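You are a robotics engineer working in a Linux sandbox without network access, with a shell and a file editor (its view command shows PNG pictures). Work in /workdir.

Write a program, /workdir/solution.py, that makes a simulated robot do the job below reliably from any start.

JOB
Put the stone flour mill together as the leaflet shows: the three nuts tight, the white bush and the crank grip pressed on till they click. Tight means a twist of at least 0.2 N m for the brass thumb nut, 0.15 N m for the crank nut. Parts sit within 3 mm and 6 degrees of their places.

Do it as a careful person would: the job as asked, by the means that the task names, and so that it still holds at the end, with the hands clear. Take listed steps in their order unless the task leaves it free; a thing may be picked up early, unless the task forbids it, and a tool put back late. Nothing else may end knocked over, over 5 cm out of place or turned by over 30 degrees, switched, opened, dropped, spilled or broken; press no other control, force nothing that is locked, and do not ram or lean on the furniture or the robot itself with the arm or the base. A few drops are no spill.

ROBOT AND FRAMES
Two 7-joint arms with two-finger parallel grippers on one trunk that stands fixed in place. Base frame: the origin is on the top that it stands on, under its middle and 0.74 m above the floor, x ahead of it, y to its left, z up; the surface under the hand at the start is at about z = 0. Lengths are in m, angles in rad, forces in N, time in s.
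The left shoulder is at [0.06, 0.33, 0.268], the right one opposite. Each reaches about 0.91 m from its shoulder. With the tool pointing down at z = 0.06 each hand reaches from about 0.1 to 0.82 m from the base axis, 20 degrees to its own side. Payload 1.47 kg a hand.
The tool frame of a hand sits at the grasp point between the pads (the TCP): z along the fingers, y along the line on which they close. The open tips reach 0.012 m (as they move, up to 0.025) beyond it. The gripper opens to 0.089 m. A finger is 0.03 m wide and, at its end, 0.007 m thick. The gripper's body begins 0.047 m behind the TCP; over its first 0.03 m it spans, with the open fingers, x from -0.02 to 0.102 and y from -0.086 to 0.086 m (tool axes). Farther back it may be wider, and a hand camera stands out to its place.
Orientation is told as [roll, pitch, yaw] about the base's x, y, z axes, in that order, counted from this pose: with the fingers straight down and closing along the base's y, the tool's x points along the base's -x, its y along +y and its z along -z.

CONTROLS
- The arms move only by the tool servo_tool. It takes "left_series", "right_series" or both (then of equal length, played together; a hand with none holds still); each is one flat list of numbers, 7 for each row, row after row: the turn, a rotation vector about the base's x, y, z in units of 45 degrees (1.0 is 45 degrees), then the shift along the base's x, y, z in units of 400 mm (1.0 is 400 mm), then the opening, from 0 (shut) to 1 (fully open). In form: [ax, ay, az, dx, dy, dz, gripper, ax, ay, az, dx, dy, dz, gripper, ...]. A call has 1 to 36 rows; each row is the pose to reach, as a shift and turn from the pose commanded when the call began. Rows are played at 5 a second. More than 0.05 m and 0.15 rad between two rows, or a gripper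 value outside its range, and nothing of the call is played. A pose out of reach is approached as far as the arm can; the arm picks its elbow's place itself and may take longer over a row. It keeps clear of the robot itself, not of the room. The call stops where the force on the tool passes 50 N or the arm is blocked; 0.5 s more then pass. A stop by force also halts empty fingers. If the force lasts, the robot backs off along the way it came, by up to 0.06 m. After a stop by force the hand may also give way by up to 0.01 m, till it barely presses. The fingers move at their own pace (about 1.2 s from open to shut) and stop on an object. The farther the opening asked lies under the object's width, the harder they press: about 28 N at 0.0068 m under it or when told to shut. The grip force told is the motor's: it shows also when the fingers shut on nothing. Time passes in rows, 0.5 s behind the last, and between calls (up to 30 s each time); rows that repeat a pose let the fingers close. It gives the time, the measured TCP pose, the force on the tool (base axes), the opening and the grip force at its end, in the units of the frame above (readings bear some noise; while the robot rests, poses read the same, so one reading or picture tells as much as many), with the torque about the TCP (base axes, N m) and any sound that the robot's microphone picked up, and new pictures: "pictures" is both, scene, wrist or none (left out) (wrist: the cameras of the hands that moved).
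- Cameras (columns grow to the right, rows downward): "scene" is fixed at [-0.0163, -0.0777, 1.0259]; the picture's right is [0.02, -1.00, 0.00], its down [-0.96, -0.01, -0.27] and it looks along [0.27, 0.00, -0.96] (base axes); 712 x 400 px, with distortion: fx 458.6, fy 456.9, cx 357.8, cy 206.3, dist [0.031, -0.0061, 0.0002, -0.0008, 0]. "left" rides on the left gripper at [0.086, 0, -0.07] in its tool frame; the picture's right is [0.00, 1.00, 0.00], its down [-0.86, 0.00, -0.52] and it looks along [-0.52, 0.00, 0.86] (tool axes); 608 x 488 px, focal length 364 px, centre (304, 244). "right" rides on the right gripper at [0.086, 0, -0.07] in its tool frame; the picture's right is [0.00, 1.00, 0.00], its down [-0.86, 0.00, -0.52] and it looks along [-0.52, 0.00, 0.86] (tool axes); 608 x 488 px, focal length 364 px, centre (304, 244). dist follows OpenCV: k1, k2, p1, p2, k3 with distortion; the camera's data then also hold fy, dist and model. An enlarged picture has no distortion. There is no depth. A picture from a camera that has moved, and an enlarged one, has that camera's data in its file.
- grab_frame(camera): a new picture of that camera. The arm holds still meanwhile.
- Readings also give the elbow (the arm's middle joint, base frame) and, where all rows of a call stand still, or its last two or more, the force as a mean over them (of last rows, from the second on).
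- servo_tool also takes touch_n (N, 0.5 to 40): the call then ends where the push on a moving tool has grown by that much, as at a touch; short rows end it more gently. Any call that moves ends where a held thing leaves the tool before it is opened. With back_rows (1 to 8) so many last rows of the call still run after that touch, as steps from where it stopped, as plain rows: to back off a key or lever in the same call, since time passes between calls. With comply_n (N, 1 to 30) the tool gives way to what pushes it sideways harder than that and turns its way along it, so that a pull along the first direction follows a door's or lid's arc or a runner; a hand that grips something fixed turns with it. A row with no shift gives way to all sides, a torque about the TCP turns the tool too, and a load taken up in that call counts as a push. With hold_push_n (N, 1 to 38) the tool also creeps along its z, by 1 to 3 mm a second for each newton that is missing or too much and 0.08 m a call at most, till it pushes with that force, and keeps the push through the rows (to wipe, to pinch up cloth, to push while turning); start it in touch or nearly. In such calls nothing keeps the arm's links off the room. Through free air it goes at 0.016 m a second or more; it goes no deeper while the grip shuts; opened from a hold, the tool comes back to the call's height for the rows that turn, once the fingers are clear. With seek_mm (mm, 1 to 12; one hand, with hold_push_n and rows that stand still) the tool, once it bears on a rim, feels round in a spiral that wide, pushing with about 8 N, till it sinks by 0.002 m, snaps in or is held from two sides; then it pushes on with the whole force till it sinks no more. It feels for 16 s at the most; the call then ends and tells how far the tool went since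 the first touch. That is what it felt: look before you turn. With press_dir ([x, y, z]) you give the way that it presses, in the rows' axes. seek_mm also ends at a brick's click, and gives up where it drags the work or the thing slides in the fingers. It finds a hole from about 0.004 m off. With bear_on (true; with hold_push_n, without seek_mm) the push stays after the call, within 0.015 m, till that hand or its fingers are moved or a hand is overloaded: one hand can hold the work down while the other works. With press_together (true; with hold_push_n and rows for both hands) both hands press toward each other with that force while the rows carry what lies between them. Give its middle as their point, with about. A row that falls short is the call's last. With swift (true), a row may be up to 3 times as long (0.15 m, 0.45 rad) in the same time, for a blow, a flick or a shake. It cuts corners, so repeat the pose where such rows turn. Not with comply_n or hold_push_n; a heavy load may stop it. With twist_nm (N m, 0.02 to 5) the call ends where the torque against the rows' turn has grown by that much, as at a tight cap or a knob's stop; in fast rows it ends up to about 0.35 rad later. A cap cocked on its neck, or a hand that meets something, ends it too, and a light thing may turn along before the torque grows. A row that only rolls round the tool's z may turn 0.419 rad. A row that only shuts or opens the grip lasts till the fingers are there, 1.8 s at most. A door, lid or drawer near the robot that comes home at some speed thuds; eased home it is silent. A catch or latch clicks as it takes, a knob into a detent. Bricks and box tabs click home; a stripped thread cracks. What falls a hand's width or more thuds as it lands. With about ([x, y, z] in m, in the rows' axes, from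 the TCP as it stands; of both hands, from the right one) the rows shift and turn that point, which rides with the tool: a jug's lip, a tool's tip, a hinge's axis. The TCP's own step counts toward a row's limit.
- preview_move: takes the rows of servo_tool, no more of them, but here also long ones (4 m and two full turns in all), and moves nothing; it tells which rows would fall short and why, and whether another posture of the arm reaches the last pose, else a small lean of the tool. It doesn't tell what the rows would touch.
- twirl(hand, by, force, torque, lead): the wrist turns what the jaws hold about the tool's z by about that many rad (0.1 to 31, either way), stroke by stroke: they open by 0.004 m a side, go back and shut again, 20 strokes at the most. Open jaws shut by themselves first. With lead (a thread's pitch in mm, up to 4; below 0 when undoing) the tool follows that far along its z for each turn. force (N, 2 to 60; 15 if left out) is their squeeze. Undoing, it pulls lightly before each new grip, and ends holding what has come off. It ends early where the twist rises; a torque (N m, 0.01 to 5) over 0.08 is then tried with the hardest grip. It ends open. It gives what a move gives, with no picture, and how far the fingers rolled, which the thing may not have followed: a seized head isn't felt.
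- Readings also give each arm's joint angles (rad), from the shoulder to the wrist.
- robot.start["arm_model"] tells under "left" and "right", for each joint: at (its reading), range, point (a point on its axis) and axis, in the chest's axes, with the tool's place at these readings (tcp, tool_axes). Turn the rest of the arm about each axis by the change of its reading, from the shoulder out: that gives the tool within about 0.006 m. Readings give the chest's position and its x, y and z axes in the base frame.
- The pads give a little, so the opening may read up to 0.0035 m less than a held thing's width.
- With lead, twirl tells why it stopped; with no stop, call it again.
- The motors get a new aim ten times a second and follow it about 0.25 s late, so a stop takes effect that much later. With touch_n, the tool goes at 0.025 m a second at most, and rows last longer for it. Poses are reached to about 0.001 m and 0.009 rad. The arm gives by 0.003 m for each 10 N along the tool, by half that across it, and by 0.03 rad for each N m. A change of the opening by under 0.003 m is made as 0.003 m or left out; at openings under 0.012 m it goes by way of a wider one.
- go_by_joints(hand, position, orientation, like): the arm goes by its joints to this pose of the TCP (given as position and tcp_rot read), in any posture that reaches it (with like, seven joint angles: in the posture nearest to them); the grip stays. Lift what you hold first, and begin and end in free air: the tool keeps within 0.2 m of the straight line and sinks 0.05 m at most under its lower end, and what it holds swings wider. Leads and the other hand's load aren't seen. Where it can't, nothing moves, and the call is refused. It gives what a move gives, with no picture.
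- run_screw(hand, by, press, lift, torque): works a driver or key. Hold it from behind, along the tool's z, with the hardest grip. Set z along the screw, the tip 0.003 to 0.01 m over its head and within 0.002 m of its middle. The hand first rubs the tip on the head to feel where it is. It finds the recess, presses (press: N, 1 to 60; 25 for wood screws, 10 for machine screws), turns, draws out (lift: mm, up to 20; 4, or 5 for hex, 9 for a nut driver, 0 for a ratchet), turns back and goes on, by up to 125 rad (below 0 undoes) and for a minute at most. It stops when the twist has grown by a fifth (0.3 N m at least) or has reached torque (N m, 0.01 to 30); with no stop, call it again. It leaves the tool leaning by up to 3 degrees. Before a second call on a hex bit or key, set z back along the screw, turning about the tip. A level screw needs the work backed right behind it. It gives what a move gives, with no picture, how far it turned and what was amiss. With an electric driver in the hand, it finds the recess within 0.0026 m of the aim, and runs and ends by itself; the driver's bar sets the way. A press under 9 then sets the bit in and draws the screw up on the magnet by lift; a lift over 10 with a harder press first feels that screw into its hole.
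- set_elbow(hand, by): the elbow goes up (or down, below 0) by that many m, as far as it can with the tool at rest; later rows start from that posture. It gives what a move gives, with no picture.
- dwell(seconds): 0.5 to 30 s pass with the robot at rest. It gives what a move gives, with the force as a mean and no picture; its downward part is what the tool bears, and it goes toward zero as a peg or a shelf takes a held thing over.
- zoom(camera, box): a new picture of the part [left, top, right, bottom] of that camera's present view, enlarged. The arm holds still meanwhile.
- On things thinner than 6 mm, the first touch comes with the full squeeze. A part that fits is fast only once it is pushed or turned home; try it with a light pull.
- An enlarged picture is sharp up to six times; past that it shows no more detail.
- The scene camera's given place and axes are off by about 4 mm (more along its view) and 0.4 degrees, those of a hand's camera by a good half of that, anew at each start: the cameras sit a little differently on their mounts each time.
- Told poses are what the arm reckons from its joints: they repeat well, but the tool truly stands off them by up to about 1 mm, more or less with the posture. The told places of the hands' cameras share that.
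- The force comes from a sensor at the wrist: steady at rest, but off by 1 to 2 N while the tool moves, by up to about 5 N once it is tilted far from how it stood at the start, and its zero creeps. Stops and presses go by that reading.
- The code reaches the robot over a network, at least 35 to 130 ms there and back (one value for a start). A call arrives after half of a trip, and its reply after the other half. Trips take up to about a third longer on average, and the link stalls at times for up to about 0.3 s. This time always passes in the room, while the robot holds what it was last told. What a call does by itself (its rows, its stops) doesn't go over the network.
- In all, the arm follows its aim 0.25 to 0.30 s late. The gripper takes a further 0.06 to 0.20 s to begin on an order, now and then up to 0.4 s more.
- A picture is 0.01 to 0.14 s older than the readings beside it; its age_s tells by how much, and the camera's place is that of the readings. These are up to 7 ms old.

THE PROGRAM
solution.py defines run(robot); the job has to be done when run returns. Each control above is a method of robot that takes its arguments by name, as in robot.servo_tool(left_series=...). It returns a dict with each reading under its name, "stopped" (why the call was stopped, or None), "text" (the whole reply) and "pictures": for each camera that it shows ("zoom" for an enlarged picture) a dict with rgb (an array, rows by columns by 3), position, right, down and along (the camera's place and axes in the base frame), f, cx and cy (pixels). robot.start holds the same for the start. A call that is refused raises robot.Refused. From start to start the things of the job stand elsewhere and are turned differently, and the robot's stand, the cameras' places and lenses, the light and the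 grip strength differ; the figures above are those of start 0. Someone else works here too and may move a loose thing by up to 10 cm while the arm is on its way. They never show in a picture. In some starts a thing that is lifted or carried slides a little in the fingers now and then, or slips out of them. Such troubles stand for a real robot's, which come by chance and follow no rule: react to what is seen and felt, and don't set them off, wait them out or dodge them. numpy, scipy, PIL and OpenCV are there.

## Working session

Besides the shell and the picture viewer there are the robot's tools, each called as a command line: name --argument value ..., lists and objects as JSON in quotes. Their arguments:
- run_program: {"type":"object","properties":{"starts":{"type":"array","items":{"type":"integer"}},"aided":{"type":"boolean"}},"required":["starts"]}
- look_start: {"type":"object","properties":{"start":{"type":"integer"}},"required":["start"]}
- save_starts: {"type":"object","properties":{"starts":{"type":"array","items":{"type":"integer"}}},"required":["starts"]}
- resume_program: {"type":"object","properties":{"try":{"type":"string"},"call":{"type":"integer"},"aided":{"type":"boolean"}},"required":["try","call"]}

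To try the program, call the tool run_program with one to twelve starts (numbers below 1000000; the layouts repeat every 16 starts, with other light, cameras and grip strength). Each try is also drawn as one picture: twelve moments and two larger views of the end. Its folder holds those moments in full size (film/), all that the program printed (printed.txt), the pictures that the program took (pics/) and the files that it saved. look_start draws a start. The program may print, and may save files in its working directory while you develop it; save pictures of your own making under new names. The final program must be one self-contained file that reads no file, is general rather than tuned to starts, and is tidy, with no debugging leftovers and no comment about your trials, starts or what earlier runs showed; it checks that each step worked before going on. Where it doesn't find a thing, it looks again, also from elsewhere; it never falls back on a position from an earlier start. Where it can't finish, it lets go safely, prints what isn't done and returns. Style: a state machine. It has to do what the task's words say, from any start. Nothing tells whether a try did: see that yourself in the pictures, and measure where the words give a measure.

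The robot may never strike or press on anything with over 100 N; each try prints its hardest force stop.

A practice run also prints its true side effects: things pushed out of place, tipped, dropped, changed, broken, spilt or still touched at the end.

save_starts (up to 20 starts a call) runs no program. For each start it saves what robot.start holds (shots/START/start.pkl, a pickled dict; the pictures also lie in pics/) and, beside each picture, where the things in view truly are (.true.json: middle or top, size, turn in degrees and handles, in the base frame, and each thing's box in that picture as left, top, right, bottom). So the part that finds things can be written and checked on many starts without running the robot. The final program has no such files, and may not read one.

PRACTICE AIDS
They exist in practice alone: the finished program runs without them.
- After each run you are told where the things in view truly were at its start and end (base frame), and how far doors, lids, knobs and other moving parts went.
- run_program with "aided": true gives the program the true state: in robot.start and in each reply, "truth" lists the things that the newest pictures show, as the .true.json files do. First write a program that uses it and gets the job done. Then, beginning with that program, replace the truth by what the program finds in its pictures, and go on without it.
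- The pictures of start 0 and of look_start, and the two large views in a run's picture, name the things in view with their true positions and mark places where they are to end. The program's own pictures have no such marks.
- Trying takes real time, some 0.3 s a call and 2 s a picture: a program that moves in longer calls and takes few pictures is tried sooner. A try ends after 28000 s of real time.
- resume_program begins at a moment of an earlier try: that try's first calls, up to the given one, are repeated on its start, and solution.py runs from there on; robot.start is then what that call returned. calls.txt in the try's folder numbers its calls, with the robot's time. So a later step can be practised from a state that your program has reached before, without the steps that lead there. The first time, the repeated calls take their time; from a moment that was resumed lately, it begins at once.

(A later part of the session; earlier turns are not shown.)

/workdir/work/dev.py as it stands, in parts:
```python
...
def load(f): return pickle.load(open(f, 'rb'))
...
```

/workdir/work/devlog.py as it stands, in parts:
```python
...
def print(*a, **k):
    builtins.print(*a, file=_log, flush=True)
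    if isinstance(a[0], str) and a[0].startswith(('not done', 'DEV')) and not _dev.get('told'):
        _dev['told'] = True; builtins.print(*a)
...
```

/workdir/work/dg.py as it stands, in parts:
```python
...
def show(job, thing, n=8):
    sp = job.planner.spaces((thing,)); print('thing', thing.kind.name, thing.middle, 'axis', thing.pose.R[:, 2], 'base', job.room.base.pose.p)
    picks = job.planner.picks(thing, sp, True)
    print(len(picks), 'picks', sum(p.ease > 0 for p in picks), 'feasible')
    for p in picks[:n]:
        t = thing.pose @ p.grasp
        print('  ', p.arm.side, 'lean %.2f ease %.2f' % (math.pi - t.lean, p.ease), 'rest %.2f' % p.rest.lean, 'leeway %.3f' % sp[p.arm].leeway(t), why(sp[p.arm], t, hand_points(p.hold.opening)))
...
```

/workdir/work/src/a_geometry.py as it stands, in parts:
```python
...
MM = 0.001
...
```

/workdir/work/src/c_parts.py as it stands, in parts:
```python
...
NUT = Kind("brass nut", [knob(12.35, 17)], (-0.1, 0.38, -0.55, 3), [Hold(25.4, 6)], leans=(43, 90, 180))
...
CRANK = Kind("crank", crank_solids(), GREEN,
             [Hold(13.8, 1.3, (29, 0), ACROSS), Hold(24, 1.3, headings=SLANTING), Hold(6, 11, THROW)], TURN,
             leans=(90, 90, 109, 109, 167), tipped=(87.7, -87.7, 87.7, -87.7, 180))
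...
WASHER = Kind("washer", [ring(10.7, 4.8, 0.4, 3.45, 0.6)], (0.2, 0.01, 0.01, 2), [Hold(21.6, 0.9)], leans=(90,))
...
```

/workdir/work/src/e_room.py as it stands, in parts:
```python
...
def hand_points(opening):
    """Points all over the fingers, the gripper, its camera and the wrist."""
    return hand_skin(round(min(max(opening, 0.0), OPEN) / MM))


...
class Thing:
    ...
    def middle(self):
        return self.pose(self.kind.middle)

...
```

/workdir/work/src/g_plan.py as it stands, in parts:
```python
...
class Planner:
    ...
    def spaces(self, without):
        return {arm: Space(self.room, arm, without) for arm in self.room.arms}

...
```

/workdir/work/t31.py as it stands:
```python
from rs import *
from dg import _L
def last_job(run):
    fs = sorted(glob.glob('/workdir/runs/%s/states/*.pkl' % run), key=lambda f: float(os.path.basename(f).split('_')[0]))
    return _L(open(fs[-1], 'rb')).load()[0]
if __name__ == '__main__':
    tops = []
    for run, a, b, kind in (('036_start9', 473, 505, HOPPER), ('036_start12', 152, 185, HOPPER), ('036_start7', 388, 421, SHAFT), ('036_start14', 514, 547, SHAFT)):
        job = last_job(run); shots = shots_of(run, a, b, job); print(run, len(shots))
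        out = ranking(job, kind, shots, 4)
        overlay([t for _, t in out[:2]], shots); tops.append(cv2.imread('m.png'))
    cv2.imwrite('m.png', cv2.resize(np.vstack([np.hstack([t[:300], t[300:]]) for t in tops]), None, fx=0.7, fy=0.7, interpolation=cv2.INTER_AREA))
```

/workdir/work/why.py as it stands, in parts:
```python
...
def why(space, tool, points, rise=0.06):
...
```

View /workdir/work/m.png

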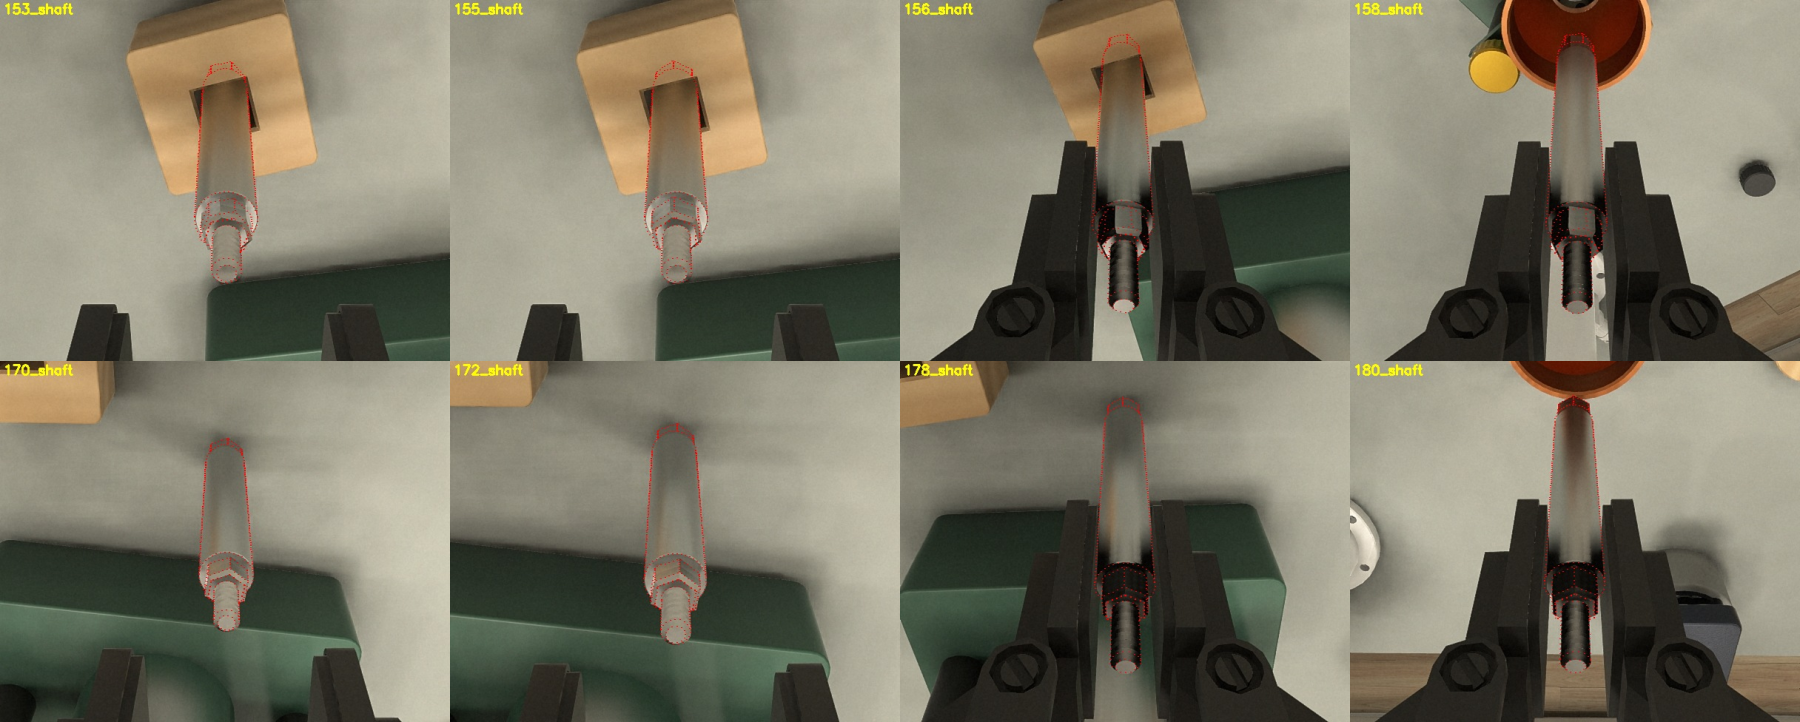

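```bash
cd /workdir/work; ./lg 041_start141 175 215 150 | head -50 | cut -c1-130; echo ...; ./lg 041_start141 558 600 150 | head -40 | cut -c1-130
```

```text
 errand runner stone left from [262.67 433.7 10. ] to SEAT ease 0.61 w 48.0 lean 0.00 q7 0.5 0.0
 fit 053 runner stone d [-0.07 -0.13 0. ] yaw -0. share 0.74 n 704
 fit 054 runner stone d [-0.05 -0.14 0. ] yaw 8.5 share 0.57 n 702
 fit 055 runner stone d [-0.04 -0.14 0. ] yaw 5.9 share 0.54 n 702
GRASP [call 180 t 344 real 697]
 fit 056 runner stone d [-0.44 -0.06 0. ] yaw 0. share 0.70 n 680
 fit 057 runner stone d [ 0.45 -0. -0.49] yaw 0.1 share 0.70 n 682
 width 47.3 F [ 0.1 -0.2 -0.8] grip 27.8 off [-0.04 0.07 -0.2 ]
ALIGN [call 184 t 352 real 709]
 fit 058 runner stone d [-0.41 -0.01 0.96] yaw -0.2 share 0.69 n 685
 fit 059 base d [ 0.13 -0.34 0. ] yaw -0. share 0.90 n 567
 fit 060 base d [ 0.13 -0.34 0. ] yaw -0. share 0.90 n 567
INSERT [call 189 t 356 real 725]
 -- [ 0.58 -0.57 6. ] F [ 0.5 -0.9 0.7] stopped in row 25 
 -- [-0.09 0.12 6. ] F [ 0.4 -0.4 0.9] stopped in row 5 ( 
 !! call 192 servo_tool {'stopped in row 3 (left hand)': 'it sank and bears again, or is held from two sides; the commanded pose i
 -- [-0.3 -0.3 0.1] F [1.1 0.4 1. ] stopped in row 3 ( SEEK
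 -- [-0.18 -0.08 6. ] F [0. 0.6 1. ] stopped in row 6 ( 
 fit 061 runner stone d [-0.45 -0.01 0.95] yaw -0.2 share 0.69 n 687
runner stone: it stuck 2 mm from its seat
 at [ 0.86 -0.01 131.3 ] seat [ 0. 0. 75.5] F [ 0.1 -0.1 -1. ]
ALIGN [call 195 t 376 real 798]
 fit 062 runner stone d [-0.33 -0.01 0.88] yaw -0.3 share 0.71 n 685
 fit 063 base d [ 0.57 -0.25 0. ] yaw -0.1 share 0.89 n 562
 fit 064 base d [ 0.57 -0.25 0. ] yaw -0.1 share 0.89 n 562
INSERT [call 198 t 377 real 804]
 -- [ 0.41 -0.42 6. ] F [-0.4 0.1 0.7] stopped in row 25 
 -- [ 0.11 -0.33 6. ] F [-0.3 0.3 0.9] stopped in row 6 ( 
 !! call 201 servo_tool {'stopped in row 3 (left hand)': 'it sank and bears again, or is held from two sides; the commanded pose i
 -- [-0.5 0.1 0. ] F [0.3 0.5 0.8] stopped in row 3 ( SEEK
 -- [ 0.01 -0.29 6. ] F [-0.7 0.5 1. ] stopped in row 6 ( 
 fit 065 runner stone d [-0.38 -0.02 0.85] yaw -0.2 share 0.67 n 688
runner stone: it stuck 2 mm from its seat
 at [ 0.54 -0.34 130.8 ] seat [ 0. 0. 75.5] F [ 0.1 -0.2 -0.6]
ALIGN [call 204 t 396 real 887]
 fit 066 runner stone d [-0.35 -0.02 0.86] yaw -0.2 share 0.69 n 686
 fit 067 base d [-0.37 -0.05 0. ] yaw 0.1 share 0.86 n 564
 fit 068 base d [-0.37 -0.05 0. ] yaw 0.1 share 0.86 n 564
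INSERT [call 207 t 397 real 892]
 -- [ 0.48 -0.27 5.9 ] F [ 0.4 -0.4 0.8] stopped in row 25 
 -- [-0.07 0.05 5.9 ] F [ 0.2 -0.5 1. ] stopped in row 5 ( 
 !! call 210 servo_tool {'stopped in row 3 (left hand)': 'it sank and bears again, or is held from two sides; the commanded pose i
 -- [-0.3 -0.3 0. ] F [0.3 0.4 0.9] stopped in row 3 ( SEEK
 -- [ 0.04 -0.18 5.9 ] F [-0.5 0.3 1. ] stopped in row 5 ( 
 fit 069 runner stone d [-0.41 -0.02 0.9 ] yaw -0.1 share 0.67 n 686
runner stone: it stuck 2 mm from its seat
 at [ 0.96 0.54 131.2 ] seat [ 0. 0. 75.5] F [-0.2 0. -0.7]
RECOVER [call 213 t 416 real 972]
SET_DOWN [call 214 t 417 real 974]
 fit 070 runner stone d [-0.42 -0.02 0.85] yaw -0.3 share 0.71 n 683
...
ALIGN [call 558 t 1133 real 2913]
 fit 199 shaft d [-1.13 -0.01 1.22] yaw -0.1 share 0.65 n 278
 fit 200 base d [-0.39 0.4 0. ] yaw 0. share 0.92 n 357
 fit 201 base d [-0.39 0.4 0. ] yaw 0. share 0.92 n 357
INSERT [call 561 t 1134 real 2917]
 -- [ 0.72 -0.61 14.4 ] F [ 0.1 -0.9 1.9] stopped in row 30 
 -- [ 0.5 -0.17 14.3 ] F [ 1. -1.5 0.7] stopped in row 8 ( 
 -- [-3.5 1.3 -1.8] F [ 1.7 -1.3 6.9] None SEEK
 -- [-1.44 -1.11 10.1 ] F [-0.3 -0.3 1.8] stopped in row 8 ( 
 fit 202 shaft d [-0.48 0.03 0.26] yaw -1.1 share 0.56 n 258
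 fit 203 shaft d [-1.86 -0.06 -3.13] yaw 0.3 share 0.75 n 253
shaft: it stuck 12 mm from its seat
 at [ -3.26 -3.47 170.1 ] seat [ 0. 0. 83.4] F [ 0.2 -0.7 -0.9]
RECOVER [call 567 t 1166 real 3078]
SET_DOWN [call 568 t 1167 real 3079]
 fit 204 shaft d [ 0.04 0.05 -0.31] yaw -1.3 share 0.70 n 253
 fit 205 shaft d [-0.54 0.24 -0. ] yaw 9.2 share 0.66 n 278
 errand shaft left from [391.46 88.24 56.85] to SEAT ease 1.16 w 14.0 lean 0.00 q7 0.8 0.3
 fit 206 shaft d [-0.29 0.14 0. ] yaw 8.8 share 0.77 n 275
 fit 207 shaft d [-9.94 -1.91 0. ] yaw 11.9 share 0.12 n 161
 fit 208 shaft d [-0. -0.03 0. ] yaw -3.8 share 0.69 n 279
 fit 209 shaft d [-0.01 -0. 0. ] yaw 4.8 share 0.62 n 278
 fit 210 shaft d [-0.01 -0.02 0. ] yaw -6.1 share 0.68 n 279
 cpu 1.9
GRASP [call 578 t 1180 real 3101]
 fit 211 shaft d [-0.33 0.01 0. ] yaw 2. share 0.67 n 254
 fit 212 shaft d [ 0.37 -0.01 -0.15] yaw 0.3 share 0.69 n 253
 width 13.6 F [-0.1 -0.9 -1.3] grip 28.3 off [-1.08 -0.27 0.03]
ALIGN [call 582 t 1189 real 3109]
 fit 213 shaft d [-0.11 -0.02 0.33] yaw -0.9 share 0.85 n 254
 fit 214 base d [ 0.05 -0.04 0. ] yaw -0.1 share 0.89 n 307
 fit 215 base d [ 0.05 -0.04 0. ] yaw -0.1 share 0.89 n 307
INSERT [call 587 t 1193 real 3119]
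 -- [ 0.63 -0.15 2.9 ] F [-0.4 0.1 4.8] None 
 at [-0.15 0.06 82.31] seat [ 0. 0. 83.4] F [-0.4 0.1 4.8]
 fit 216 shaft d [ 0.46 -0.47 0. ] yaw 2.1 share 0.87 n 240
shaft: in place
 errand lid left from [247.61 -71.95 6.95] to SEAT ease 1.17 w 59.0 lean 0.00 q7 -0.2 -0.2
 fit 217 lid d [ 0.29 -0.26 0. ] yaw -0. share 0.68 n 439
GRASP [call 593 t 1210 real 3158]
```

```bash
cd /workdir/work; ./lg 041_start132 426 520 150 | head -60 | cut -c1-130
```

```text
 errand shaft right from [489.5 80.93 62.85] to SEAT ease 1.16 w 14.0 lean 0.00 q7 0.6 0.9
 fit 143 shaft d [ 0.16 -0.04 -0. ] yaw 3.7 share 0.67 n 282
 fit 144 shaft d [ 0.34 -0.03 -0. ] yaw -3.3 share 0.68 n 278
 fit 145 shaft d [ 0.26 -0.03 -0. ] yaw 2.4 share 0.76 n 278
 errand shaft right from [489.76 80.9 62.85] to SEAT ease 1.16 w 14.0 lean 0.00 q7 0.9 0.7
 fit 146 shaft d [-0.04 0. -0. ] yaw -0.6 share 0.76 n 279
 fit 147 shaft d [-0.15 0.01 -0. ] yaw -4.5 share 0.68 n 281
 fit 148 shaft d [-0.1 0. -0. ] yaw 6.9 share 0.66 n 279
GRASP [call 430 t 840 real 1990]
 fit 149 shaft d [-0.27 -0.37 -0. ] yaw 3.1 share 0.55 n 276
 fit 150 shaft d [-0.45 -0.07 0.34] yaw share 0.61 n 269
 !! call 434 servo_tool {'stopped in row 4 (right hand)': 'the held thing left the tool; the commanded pose is now the measured on
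shaft: could not pick it up: it did not come along
RECOVER [call 434 t 847 real 2000]
SEARCH [call 436 t 850 real 2002]
shaft: the shaft is not where it was
SURVEY [call 436 t 850 real 2002]
 cpu 3.7
 errand shaft left from [489.58 80.61 62.85] to SEAT ease 1.16 w 14.0 lean 0.00 q7 -0.7 -0.5
 fit 151 shaft d [-0.63 -0.62 0. ] yaw 4.3 share 0.69 n 281
 fit 152 shaft d [-0.62 -0.63 0. ] yaw -1.2 share 0.74 n 283
 fit 153 shaft d [-0.54 -0.89 0. ] yaw 10.8 share 0.79 n 278
 errand shaft left from [489.04 79.72 62.85] to SEAT ease 1.16 w 14.0 lean 0.00 q7 0.1 -0.3
 fit 154 shaft d [-0.22 -0.04 0. ] yaw 0.4 share 0.82 n 280
 fit 155 shaft d [-0.28 -0.03 0. ] yaw 9.9 share 0.75 n 280
 fit 156 shaft d [-0.26 -0.06 0. ] yaw -1. share 0.75 n 280
GRASP [call 477 t 919 real 2090]
 fit 157 shaft d [-0.3 -0.12 0. ] yaw 0. share 0.73 n 264
 fit 158 shaft d [ 0.17 -0.06 -0.21] yaw -0.4 share 0.73 n 263
 width 14.1 F [ 1.4 -0.5 -0.9] grip 27.6 off [ 0.1 0.23 -0.07]
ALIGN [call 481 t 926 real 2099]
 fit 159 shaft d [-0.41 0.05 0.79] yaw 1.5 share 0.71 n 267
 fit 160 base d [-0.75 -0.51 0. ] yaw -0.1 share 0.93 n 310
 fit 161 base d [-0.75 -0.51 0. ] yaw -0.1 share 0.93 n 310
INSERT [call 486 t 930 real 2107]
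 -- [ 1.2 -1.29 6. ] F [0.9 0.9 9. ] None 
 !! short left [ 1.2 -1.29 6. ] [0.35 0.03 0.18] angle 0.00 [ 0.75 -0.13 0.05 2.3 0. 0.98 -0.27]
 -- [ 2.89 -3.17 11.8 ] F [-0.2 0.1 17.6] None 
 !! short left [ 2.89 -3.17 11.8 ] [0.35 0.03 0.18] angle 0.01 [ 0.74 -0.13 0.05 2.3 0.01 0.96 -0.28]
 -- [ 2.2 0. -2.2] F [-2.1 -0.6 7.9] None SEEK
 fit 162 shaft d [ 0.44 0.01 -0.57] yaw -1.7 share 0.48 n 265
 fit 163 shaft d [-8.25 0.05 -3.94] yaw -0.6 share 0.63 n 265
shaft: it stuck 21 mm from its seat
 !! short left [ 2.8 1.8 -6.17] [0.35 0.03 0.27] angle 0.01 [ 0.71 -0.18 0.07 2.13 0.01 1.2 -0.29]
 at [-20.63 -7. 166.45] seat [ 0. 0. 83.4] F [ 1.7 -0.5 -0.9]
RECOVER [call 491 t 961 real 2254]
SET_DOWN [call 492 t 962 real 2256]
 fit 164 shaft d [ 0.23 -0.18 -0.08] yaw 1.1 share 0.54 n 263
 fit 165 shaft d [3.09 6.22 0. ] yaw 5.4 share 0.02 n 279
SEARCH [call 499 t 974 real 2275]
shaft: the shaft is not where it was
SURVEY [call 499 t 974 real 2275]
 cpu 8.4
```

```bash
cd /workdir/work; cat tp.py | head -40; cat why.py; grep -n "thing washer" /workdir/runs/041_start128/log.txt | tail -3;  grep -n "thing brass" /workdir/runs/041_start134/log.txt | tail -4; grep -n "thing crank  " /workdir/runs/041_start137/log.txt | tail -3; python3 tp.py 041_start128 041_start134 041_start137
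```

```text
"""top-down plot of the room as the job knows it"""
from t31 import *
def plot(job, centre, half=0.25, size=520, mark=(), tag=''):
    im = np.full((size, size, 3), 255, np.uint8); k = size / 2 / half
    px = lambda p: (int(size / 2 - k * (p[1] - centre[1])), int(size / 2 - k * (p[0] - centre[0])))
    def col(c, colour, fill=False):
        x, y, co, s, a, b, r, top = c
        pts = [(x + co * u - s * v + r * math.cos(t), y + s * u + co * v + r * math.sin(t)) for u in (-a, a) for v in (-b, b) for t in np.arange(0, 6.3, 0.3)]
        h = cv2.convexHull(np.int32([px(p) for p in pts]))
        cv2.fillPoly(im, [h], colour) if fill else cv2.polylines(im, [h], True, colour, 1)
    for p in job.room.floor: cv2.circle(im, px(p), 1, (150, 220, 150), -1)
    for c in [*job.room.fixed, *map(foot_of, job.arms)]: col(c, (max(0, 220 - int(c[7] * 700)),) * 3, True)
    for t in job.room.things:
        for c in t.columns: col(c, (0, 0, 255) if t in mark else (255, 0, 0) if t.step or t.kind is BASE else (0, 140, 0))
        if not t.step: cv2.putText(im, t.kind.name[:6], px(t.middle), 0, 0.4, (0, 0, 0), 1)
    cv2.putText(im, tag, (4, 18), 0, 0.6, (0, 0, 200), 2)
    return im
if __name__ == '__main__':
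    ims = []
    for run in sys.argv[1:]:
        job = last_job(run); step = next(s for s in LEAFLET if not job.room.done(s))
        ts = [t for t in job.room.loose if t.kind is step.kind]
        print(run, step.kind.name, [(t.middle.round(3), round(t.pose.lean, 2), t.pose.R[:, 2].round(2)) for t in ts], 'missing', [k.name for k in job.room.missing])
        ims.append(plot(job, ts[-1].middle if ts else job.room.base.pose.p, mark=ts, tag=run[-3:]))
    while len(ims) % 3: ims.append(ims[0] * 0)
    cv2.imwrite('m.png', np.vstack([np.hstack(ims[i:i + 3]) for i in range(0, len(ims), 3)]))
from fake import *
def why(space, tool, points, rise=0.06):
    arm = space.arm; out = {}
    for tag, t in (('', tool), ('^', tool.raised(rise))):
        j, reach = arm.posture(t); w = t((0, 0, -WRIST))
        out['q5' + tag] = (2.75 - abs(j[4])) / 0.6; out['q7' + tag] = (2.75 - abs(j[6])) / 0.6; out['q6' + tag] = (j[5] - 0.05 - 0.3 * min(abs(j[4]), 1)) / 0.15; out['q4' + tag] = (3.15 - j[3]) / 0.1; out['reach' + tag] = (reach - 0.008) / 0.04
        for a in space.room.arms: out['wrist' + a.side[0] + tag] = (apart(w, a.shoulder) - 0.185) / 0.04
    links = arm.frames(arm.posture(tool)[0])[1]
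    out['table'] = (tool(points[points[:, 2] < -0.03])[:, 2].min() - 3 * MM) / 0.012
    for tag, pts, cols, r in (('hand', tool(points), space.for_hand, 0), ('links', links, space.for_links, LINK_RADIUS)):
        beside, above = gaps(pts, cols)
        gap = np.hypot(np.maximum(beside, 0), np.maximum(above, 0)) + np.minimum(np.maximum(beside, above), 0) - r
        i, k = np.unravel_index(gap.argmin(), gap.shape)
        out['%s(pt %s col %s top %.2f)' % (tag, (tool.inverse(pts[i]) / MM).round() if tag == 'hand' else pts[i].round(2), cols[k][:2].round(2), cols[k][7])] = (gap.min() - 3 * MM) / 0.012
    return ' '.join('%s=%.2f' % kv for kv in sorted(out.items(), key=lambda kv: kv[1])[:2])
651:    thing washer       [  50.89 -253.82    2.4 ] yaw -0 lean 0.00
660:    thing washer       [  50.89 -253.82    2.4 ] yaw -0 lean 0.00
669:    thing washer       [  50.89 -253.82    2.4 ] yaw -0 lean 0.00
444:    thing brass nut    [ 713.44 -201.11   10.79] yaw -107 lean 0.75
459:    thing brass nut    [ 713.44 -201.11   10.79] yaw -107 lean 0.75
474:    thing brass nut    [ 713.44 -201.11   10.79] yaw -107 lean 0.75
489:    thing brass nut    [ 713.44 -201.11   10.79] yaw -107 lean 0.75
583:    thing crank        [214.49 279.48   8.25] yaw 122 lean 1.90
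593:    thing crank        [214.49 279.48   8.25] yaw 122 lean 1.90
603:    thing crank        [214.49 279.48   8.25] yaw 122 lean 1.90
041_start128 washer [(array([ 0.051, -0.254,  0.002]), 0.0, array([0., 0., 1.]))] missing []
041_start134 brass nut [(array([ 0.713, -0.201,  0.011]), 0.75, array([-0.2 , -0.65,  0.73]))] missing []
041_start137 crank [(array([0.214, 0.279, 0.008]), 1.9, array([-0.86, -0.4 , -0.33]))] missing []
```

View /workdir/work/m.png

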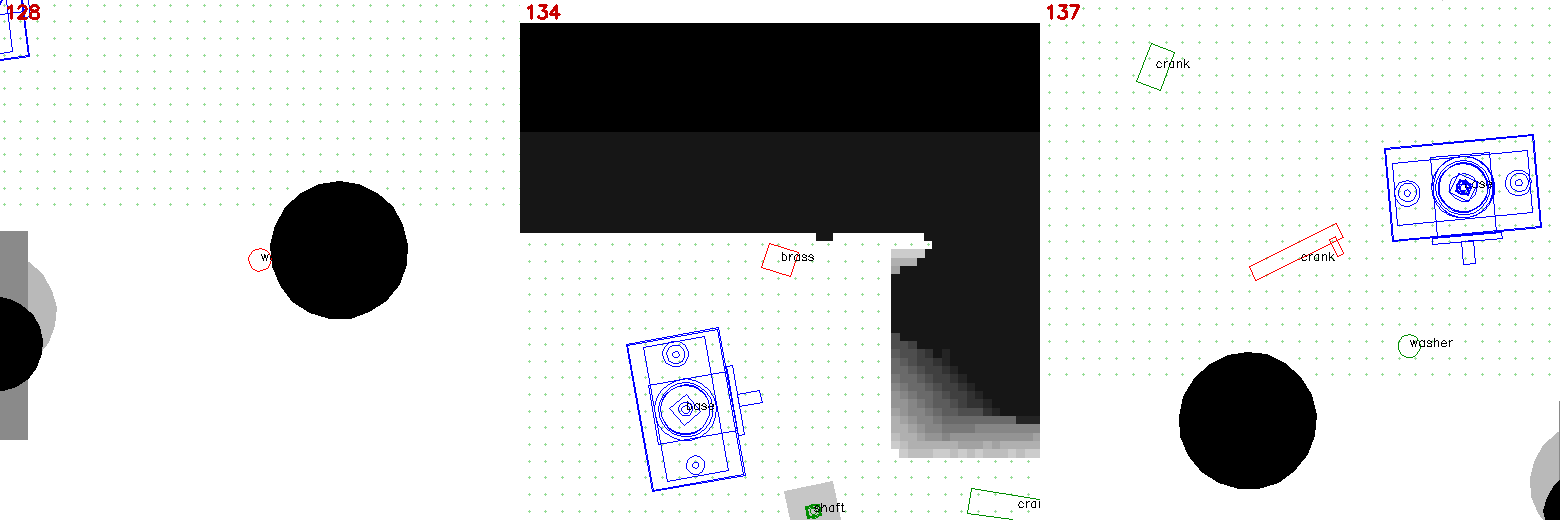

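```bash
cd /workdir/work; cat > t80.py <<'E'
from dg import *
from t31 import last_job
for run, kind in (('041_start134', NUT), ('041_start137', CRANK), ('041_start128', WASHER)):
    job = last_job(run)
    for thing in job.room.loose:
        if thing.kind is kind and (kind is not NUT or thing.middle[0] > 0.7): show(job, thing, 6)
    print('denied', [(a.side, p.p.round(2)) for a, p in job.room.denied])
E
python3 t80.py 2>&1 | cut -c1-220; ./lg 041_start134 405 425 200 | grep -v "fit " | head; ./lg 041_start137 520 625 170 | grep -v "fit " | head -30
```

```text
thing brass nut [ 0.713 -0.201  0.011] axis [-0.204 -0.651  0.731] base [ 0.569 -0.111 -0.   ]
66 picks 0 feasible
   right lean 0.40 ease -0.25 rest 0.75 leeway 0.675 hand(pt [  46.   46. -300.] col [0.84 0.  ] top 1.00)=-5.55 reach^=-0.25
   right lean 0.40 ease -0.26 rest 0.75 leeway 0.674 hand(pt [ -46.  -46. -300.] col [0.84 0.  ] top 1.00)=-5.56 reach^=-0.26
   right lean 0.60 ease -0.30 rest 0.75 leeway 0.646 hand(pt [103. -17. -62.] col [0.84 0.  ] top 1.00)=-1.86 q6=-0.30
   right lean 0.60 ease -0.30 rest 0.75 leeway 0.613 hand(pt [103.  17. -81.] col [ 0.57 -0.11] top 0.05)=-0.98 q6=-0.30
   right lean 0.40 ease -0.46 rest 0.75 leeway 0.621 hand(pt [-15.  24.  24.] col [ 0.74 -0.  ] top 0.28)=-0.46 q7^=0.81
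   left lean 0.60 ease -0.30 rest 0.75 leeway 0.467 hand(pt [103. -17. -62.] col [0.84 0.  ] top 1.00)=-1.86 reach=-0.30
denied [('left', array([0.2 , 0.1 , 0.33])), ('left', array([ 0.21, -0.35,  0.09]))]
thing crank [0.214 0.279 0.008] axis [-0.857 -0.4   -0.326] base [ 0.284  0.123 -0.   ]
56 picks 0 feasible
   right lean 0.41 ease -0.51 rest 0.87 leeway -0.009 hand(pt [103. -17. -90.] col [0.28 0.12] top 0.11)=-1.00 wristl=-0.49
   right lean 0.41 ease -0.51 rest 1.90 leeway -0.009 hand(pt [103. -17. -90.] col [0.28 0.12] top 0.11)=-1.00 wristl=-0.49
   left lean 0.54 ease -0.55 rest 0.87 leeway 0.456 q7^=-0.55 q7=-0.29
   left lean 0.54 ease -0.55 rest 1.90 leeway 0.456 q7^=-0.55 q7=-0.29
   left lean 0.71 ease -0.42 rest 0.87 leeway 0.445 hand(pt [ -56.   25. -118.] col [0.28 0.12] top 0.11)=-0.93 q7^=-0.42
   left lean 0.71 ease -0.42 rest 1.90 leeway 0.445 hand(pt [ -56.   25. -118.] col [0.28 0.12] top 0.11)=-0.93 q7^=-0.42
denied [('right', array([0.25, 0.34, 0.11])), ('right', array([0.28, 0.12, 0.18]))]
thing washer [ 0.051 -0.254  0.002] axis [0. 0. 1.] base [ 0.313  0.021 -0.   ]
336 picks 0 feasible
   right lean 0.60 ease -0.37 rest 0.00 leeway 0.428 hand(pt [15. 33. 13.] col [ 0.06 -0.33] top 0.34)=-2.15 q7=-0.37
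   right lean 0.60 ease -0.38 rest 0.00 leeway 0.424 hand(pt [ 15. -33.  13.] col [ 0.06 -0.33] top 0.34)=-2.32 q4=-0.38
   right lean 0.60 ease -0.38 rest 0.00 leeway 0.415 hand(pt [ 15. -33.  13.] col [ 0.06 -0.33] top 0.34)=-2.12 q7=-0.38
   right lean 0.60 ease -0.40 rest 0.00 leeway 0.424 hand(pt [-15.  33.  13.] col [ 0.06 -0.33] top 0.34)=-2.34 q4=-0.40
   right lean 0.60 ease -0.42 rest 0.00 leeway 0.438 hand(pt [15. 33. 13.] col [ 0.06 -0.33] top 0.34)=-2.32 q4=-0.42
   right lean 0.60 ease -0.44 rest 0.00 leeway 0.438 hand(pt [-15. -33.  13.] col [ 0.06 -0.33] top 0.34)=-2.34 q4=-0.44
denied []
 errand brass nut right from [ 153.89 -430.71 8.5 ] to [ 328. -296. 0.] ease 1.09 w 25.4 lean 0.40 q7 -0.0 0.4
GRASP [call 416 t 831 real 1801]
 width 25.3 F [-0.6 0.3 -0.2] grip 28.0 off [ 0.27 -0.02 -0.16]
SET_DOWN [call 420 t 837 real 1809]
 !! call 421 go_by_joints {'stopped (right hand)': 'the held thing left the tool; the commanded pose is now the measured one'}
brass nut: could not put it on a free spot of the table: the right hand did not get there
RECOVER [call 421 t 839 real 1812]
SEARCH [call 422 t 840 real 1813]
brass nut: the brass nut is not where it was
SURVEY [call 422 t 840 real 1813]
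RECOVER [call 523 t 988 real 2372]
SEARCH [call 524 t 990 real 2373]
crank: the crank is not where it was
SURVEY [call 524 t 990 real 2373]
 cpu 6.5
 errand crank left from [235.85 311.18 10.43] to [232.79 328.81 9.64] ease 0.56 w 7.7 lean 0.44 q7 0.5 -1.1
 cpu 7.3
GRASP [call 566 t 1057 real 2463]
 width 8.1 F [ 0.3 0.7 -0.9] grip 28.2 off [ 0.74 0.07 -0.26]
SET_DOWN [call 570 t 1070 real 2471]
SEARCH [call 575 t 1078 real 2486]
crank: the crank is not where it was
SURVEY [call 575 t 1078 real 2486]
 cpu 7.0
 cpu 2.3
 errand crank right from [238.71 287.11 8.25] to [183.86 313.11 13.68] ease 1.00 w 0.0 lean 0.00 q7 1.1 1.1
 cpu 5.7
GRASP [call 615 t 1144 real 2598]
SHOVE [call 616 t 1152 real 2602]
 base [283.8 122.7 -0. ] -84.8
crank: found no way to bring it
 cpu 2.3
SURVEY [call 619 t 1158 real 2612]
 cpu 6.7
```

```bash
cd /workdir/work; ./lg 041_start131 500 890 170 | grep -E "errand|crank:|!!" | head -40; ./lg 041_start136 70 210 170 | head -70
```

```text
crank: the crank is not where it was
 errand crank left from [513.76 109.98 12.65] to SEAT ease 1.13 w 13.8 lean 0.00 q7 -0.1 -0.1
 errand crank left from [511.25 108.66 5.57] to [491.48 62.33 13.81] ease 1.17 w 13.8 lean 0.23 q7 -0.0 -0.6
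 errand crank left from [459.89 69.53 20.08] to [486.83 80.71 9.43] ease 1.19 w 7.7 lean 0.46 q7 0.3 -0.4
 errand crank left from [458.61 73.49 5.57] to [491.35 61.87 13.81] ease 1.17 w 13.8 lean 0.23 q7 0.0 -0.6
crank: the crank is not where it was
 errand crank right from [459.12 73.15 12.65] to SEAT ease 1.13 w 13.8 lean 0.00 q7 1.3 -0.2
 errand crank right from [457.64 72.86 5.57] to [446.61 107.55 13.81] ease 1.15 w 13.8 lean 0.23 q7 1.0 0.4
crank: the crank is not where it was
 errand crank left from [456.63 74.61 12.65] to SEAT ease 1.13 w 13.8 lean 0.00 q7 -1.0 -1.1
 errand crank left from [454.29 72.54 5.57] to [429.44 97.44 13.82] ease 1.15 w 13.8 lean 0.23 q7 -1.5 -1.2
 errand crank left from [457.29 71.51 20.1 ] to [433.18 94.49 9.48] ease 1.20 w 7.7 lean 0.35 q7 0.8 -1.1
 errand crank left from [457.39 74.87 5.57] to [429.05 97.02 13.82] ease 1.17 w 13.8 lean 0.03 q7 0.1 -1.0
crank: the crank is not where it was
 errand crank right from [449.38 72.91 12.65] to SEAT ease 1.13 w 13.8 lean 0.00 q7 1.4 -0.1
 errand crank right from [450.02 71.23 5.57] to [452.14 108.57 13.81] ease 1.15 w 13.8 lean 0.23 q7 -1.3 0.4
crank: the crank is not where it was
 errand crank left from [458.15 64.58 12.65] to SEAT ease 1.13 w 13.8 lean 0.00 q7 -1.0 -1.1
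 errand crank left from [458.19 70.87 5.57] to [430.49 98.48 13.82] ease 1.15 w 13.8 lean 0.23 q7 -1.5 -1.2
crank: the crank is not where it was
 errand crank right from [474.75 59.8 12.65] to SEAT ease 1.13 w 13.8 lean 0.00 q7 1.4 -0.1
 errand crank left from [456.61 70.01 5.57] to [465.32 84.94 13.82] ease 0.60 w 13.8 lean 0.23 q7 -0.2 -1.2
 errand crank left from [486.5 54.79 20.1 ] to [470.47 82.82 9.48] ease 1.18 w 7.7 lean 0.35 q7 0.6 -1.1
 errand crank left from [487.4 57.04 5.57] to [466.83 86.07 13.82] ease 1.15 w 13.8 lean 0.23 q7 -0.3 -1.2
crank: the crank is not where it was
RECOVER [call 72 t 168 real 365]
SEARCH [call 73 t 169 real 366]
drawer: the drawer is not where it was
SURVEY [call 73 t 169 real 366]
 cpu 9.7
 errand spring left from [199.31 218.22 7.4 ] to [200. 296. 0.] ease 0.73 w 14.0 lean 0.40 q7 0.1 0.1
 fit 013 spring d [ 2.61 -2.23 -0. ] yaw 0. share 0.81 n 302
GRASP [call 116 t 248 real 508]
 fit 014 spring d [-1.81 1.63 0. ] yaw -0. share 0.82 n 162
 fit 015 spring d [ 0.54 0.04 -0.2 ] yaw share 0.78 n 326
 width 14.1 F [-0.1 -0.2 -0.4] grip 28.1 off [-2.49 -0.12 0.69]
SET_DOWN [call 120 t 254 real 520]
 fit 016 spring d [-0.23 0. 0.38] yaw share 0.84 n 326
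 fit 017 spring d [ 2.04 0.33 -0. ] yaw 0. share 0.78 n 303
 errand runner stone left from [259.07 166.1 10. ] to [344. 312. 0.] ease 1.11 w 48.0 lean 0.00 q7 -1.9 -2.0
 fit 018 runner stone d [-0.43 -0.55 0. ] yaw -1.2 share 0.52 n 721
 fit 019 runner stone d [-0.36 -0.58 0. ] yaw -4.8 share 0.66 n 709
 fit 020 runner stone d [-0.18 -0.91 0. ] yaw 11.4 share 0.58 n 709
 errand runner stone left from [258.71 165.52 10. ] to [344. 312. 0.] ease 1.11 w 48.0 lean 0.00 q7 -1.8 -2.0
 fit 021 runner stone d [ 0. -0.01 0. ] yaw -0.2 share 0.73 n 708
 fit 022 runner stone d [ 0.01 -0.01 0. ] yaw -5.4 share 0.53 n 716
 fit 023 runner stone d [ 0.04 -0.31 0. ] yaw 6. share 0.50 n 717
GRASP [call 129 t 268 real 549]
 fit 024 runner stone d [ 0.1 -0.46 0. ] yaw -0. share 0.72 n 678
 fit 025 runner stone d [ 0.9 0.02 -0.75] yaw share 0.85 n 680
 !! call 133 servo_tool {'stopped in row 4 (left hand)': 'the held thing left the tool; the commanded pose is now the measured one'}
drawer: could not pick it up: it did not come along
RECOVER [call 133 t 276 real 563]
SEARCH [call 135 t 278 real 566]
drawer: the runner stone is not where it was
SURVEY [call 135 t 278 real 566]
 cpu 5.0
 errand runner stone right from [256.08 169.04 10. ] to [113.66 149.41 23.5 ] ease 0.35 w 48.0 lean 0.60 q7 -1.0 -2.6
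 fit 026 runner stone d [ 0.11 0.46 -0. ] yaw 36.5 share 0.73 n 639
 fit 027 runner stone d [9.64 1.46 0. ] yaw 110.4 share 0.27 n 519
 fit 028 runner stone d [-1.42 0.06 -0. ] yaw 39.3 share 0.75 n 304
 fit 029 runner stone d [-1.06 -0.03 0. ] yaw 0.1 share 0.66 n 639
 fit 030 runner stone d [-1.35 -0.08 0. ] yaw 8.2 share 0.64 n 640
 fit 031 runner stone d [-1.35 -0.11 0. ] yaw -8.6 share 0.66 n 643
 cpu 2.1
 errand runner stone left from [255.13 169.46 10. ] to [344. 312. 0.] ease 1.15 w 48.0 lean 0.00 q7 -2.1 0.8
 fit 032 runner stone d [ 0.45 -0.61 0. ] yaw 0. share 0.69 n 727
 fit 033 runner stone d [ 0.5 -0.88 0. ] yaw -3.2 share 0.52 n 727
 fit 034 runner stone d [ 0.48 -0.89 0. ] yaw -8.7 share 0.54 n 736
GRASP [call 182 t 361 real 718]
 fit 035 runner stone d [-0.79 -0. 0. ] yaw -0.2 share 0.64 n 679
 fit 036 runner stone d [ 0.78 -0.02 -0.86] yaw -0.2 share 0.84 n 679
 width 47.5 F [-0.1 -0.2 -1.3] grip 27.6 off [ 0.76 0.01 -0.09]
SET_DOWN [call 186 t 369 real 730]
 fit 037 runner stone d [ 0.06 -0. -0.04] yaw share 0.82 n 679
 fit 038 runner stone d [0.45 0.36 0. ] yaw -0.2 share 0.66 n 727
 errand drawer right from [ 194.76 -163.67 31.74] to [ 175.02 -138.21 26.63] ease 1.20 w 27.3 lean 0.26 q7 -0.4 1.2
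 fit 039 drawer d [ 8.84 -0.74 -0. ] yaw -93.2 share 0.28 n 632
 fit 040 drawer d [-0.6 0.05 -0. ] yaw -6.3 share 0.66 n 267
 fit 041 drawer d [-5.85 0.34 0. ] yaw 0.3 share 0.54 n 267
 fit 042 drawer d [ 8.84 -0.08 0. ] yaw 87. share 0.45 n 442
 fit 043 drawer d [-0.08 -0.14 -0. ] yaw 0. share 0.67 n 267
 fit 044 drawer d [-1.92 -0.65 0. ] yaw -7.7 share 0.31 n 388
 fit 045 drawer d [-0.46 -1.44 0. ] yaw 0.4 share 0.45 n 218
 cpu 7.2
GRASP [call 201 t 395 real 789]
drawer: could not pick it up: the jaws closed to 33 mm
RECOVER [call 203 t 407 real 794]
SEARCH [call 205 t 410 real 798]
drawer: the drawer is not where it was
SURVEY [call 205 t 410 real 798]
 cpu 19.6
```

```bash
cd /workdir/work; cat > t80.py <<'E'
from dg import *
from t31 import last_job
for run, kind in (('041_start134', NUT), ('041_start137', CRANK)):
    job = last_job(run)
    for thing in job.room.loose:
        if thing.kind is kind and (kind is not NUT or thing.middle[0] > 0.7):
            sp = job.planner.spaces((thing,))
            picks = job.planner.picks(thing, sp, True, True)
            picks.sort(key=lambda p: -p.ease)
            print(len(picks))
            for p in picks[:10]:
                t = thing.pose @ p.grasp
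                print('  ', p.arm.side, 'lean %.2f ease %.2f' % (math.pi - t.lean, p.ease), 'w %.1f rest %.2f' % (p.hold.width / MM, p.rest.lean), why(sp[p.arm], t, hand_points(p.hold.opening)))
    print([np.round(c, 3) for c in job.room.clutter if 0.71 < c[0] < 0.75 and abs(c[1]) < 0.25][:6])
E
python3 t80.py 2>&1 | cut -c1-420; ls /workdir/runs/041_start134/pics | tail -5; python3 - <<'E'
import json,glob
for l in (6,):
    d=json.load(open(glob.glob('/workdir/shots/%d/pics/*scene.true.json'%l)[0]))
    print(str(d)[:600])
E
```

```text
198
   left lean 0.60 ease -0.13 w 17.0 rest 0.75 hand(pt [103. -17. -62.] col [0.84 0.  ] top 1.00)=-1.23 reach=-0.13
   right lean 0.40 ease -0.14 w 25.4 rest 0.75 hand(pt [  46.   46. -300.] col [0.84 0.  ] top 1.00)=-5.35 reach^=-0.14
   right lean 0.40 ease -0.14 w 25.4 rest 0.75 hand(pt [ -46.  -46. -300.] col [0.84 0.  ] top 1.00)=-5.36 reach^=-0.14
   left lean 0.60 ease -0.15 w 17.0 rest 0.75 hand(pt [103.  17. -81.] col [ 0.57 -0.11] top 0.05)=-1.20 reach=-0.15
   right lean 0.20 ease -0.15 w 17.0 rest 0.75 hand(pt [ 103.  -17. -100.] col [0.84 0.  ] top 1.00)=-8.23 links(pt [ 0.69 -0.23  0.28] col [ 0.74 -0.24] top 0.28)=-1.18
   right lean 0.20 ease -0.16 w 17.0 rest 0.75 hand(pt [ -46.   46. -300.] col [0.84 0.  ] top 1.00)=-7.68 links(pt [ 0.69 -0.23  0.28] col [ 0.74 -0.24] top 0.28)=-1.19
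   right lean 0.40 ease -0.25 w 25.4 rest 0.75 hand(pt [  46.   46. -300.] col [0.84 0.  ] top 1.00)=-5.55 reach^=-0.25
   right lean 0.40 ease -0.26 w 25.4 rest 0.75 hand(pt [ -46.  -46. -300.] col [0.84 0.  ] top 1.00)=-5.56 reach^=-0.26
   right lean 0.60 ease -0.30 w 17.0 rest 0.75 hand(pt [103. -17. -62.] col [0.84 0.  ] top 1.00)=-2.50 q6=-0.30
   right lean 0.60 ease -0.30 w 17.0 rest 0.75 hand(pt [-15.  19.  25.] col [0.84 0.  ] top 1.00)=-0.73 q6=-0.30
[array([ 0.736, -0.244,  1.   ,  0.   ,  0.004,  0.008,  0.   ,  0.284]), array([0.736, 0.136, 1.   , 0.   , 0.004, 0.004, 0.   , 0.284]), array([ 0.744, -0.004,  1.   ,  0.   ,  0.004,  0.84 ,  0.   ,  0.284])]
168
   right lean 0.54 ease -0.20 w 7.7 rest 0.87 hand(pt [ 103.  -17. -100.] col [0.28 0.12] top 0.11)=-1.80 q6^=0.33
   right lean 0.54 ease -0.20 w 7.7 rest 1.90 hand(pt [ 103.  -17. -100.] col [0.28 0.12] top 0.11)=-1.80 q6^=0.33
   right lean 0.41 ease -0.31 w 7.7 rest 0.87 hand(pt [103. -17. -81.] col [0.28 0.12] top 0.11)=-1.40 wristl=-0.31
   right lean 0.41 ease -0.31 w 7.7 rest 1.90 hand(pt [103. -17. -81.] col [0.28 0.12] top 0.11)=-1.40 wristl=-0.31
   left lean 0.71 ease -0.41 w 7.7 rest 0.87 hand(pt [ -56.   13. -105.] col [0.28 0.12] top 0.11)=-1.16 q7^=-0.41
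   left lean 0.71 ease -0.41 w 7.7 rest 1.90 hand(pt [ -56.   13. -105.] col [0.28 0.12] top 0.11)=-1.16 q7^=-0.41
   left lean 0.71 ease -0.42 w 7.7 rest 0.87 hand(pt [ -56.   25. -118.] col [0.28 0.12] top 0.11)=-0.93 q7^=-0.42
   left lean 0.71 ease -0.42 w 7.7 rest 1.90 hand(pt [ -56.   25. -118.] col [0.28 0.12] top 0.11)=-0.93 q7^=-0.42
   left lean 0.71 ease -0.43 w 7.7 rest 0.87 hand(pt [ -56.   13. -118.] col [0.28 0.12] top 0.11)=-0.68 q7^=-0.43
   left lean 0.71 ease -0.43 w 7.7 rest 1.90 hand(pt [ -56.   13. -118.] col [0.28 0.12] top 0.11)=-0.68 q7^=-0.43
[array([ 0.712, -0.08 ,  1.   ,  0.   ,  0.004,  0.22 ,  0.   ,  0.284]), array([ 0.72 , -0.08 ,  1.   ,  0.   ,  0.004,  0.22 ,  0.   ,  0.284]), array([ 0.728, -0.08 ,  1.   ,  0.   ,  0.004,  0.22 ,  0.   ,  0.284]), array([ 0.736, -0.076,  1.   ,  0.   ,  0.004,  0.224,  0.   ,  0.284]), array([ 0.744, -0.004,  1.   ,  0.   ,  0.004,  0.84 ,  0.   ,  0.284])]
599_right.png
601_right.json
601_right.png
603_right.json
603_right.png
{'time_s': 0.0, 'things': [{'name': 'mill base', 'centre': [0.58, -0.131, 0.06], 'size': [0.144, 0.09, 0.119], 'yaw': 9.0, 'tilt': 0, 'foot_top_z': [0.0, 0.119], 'box': [317, 100, 357, 151]}, {'name': 'flour drawer', 'centre': [0.273, -0.432, 0.017], 'size': [0.068, 0.106, 0.033], 'yaw': -20.0, 'tilt': 0, 'foot_top_z': [0.0, 0.033], 'box': [344, 226, 374, 259]}, {'name': 'cork pad', 'centre': [0.386, 0.087, 0.004], 'size': [0.047, 0.047, 0.008], 'yaw': 108.0, 'tilt': 0, 'foot_top_z': [0.0, 0.008], 'box': [250, 133, 264, 147]}, {'name': 'bed stone', 'centre': [0.297, 0.131, 0.008], 'size': [0.0
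```

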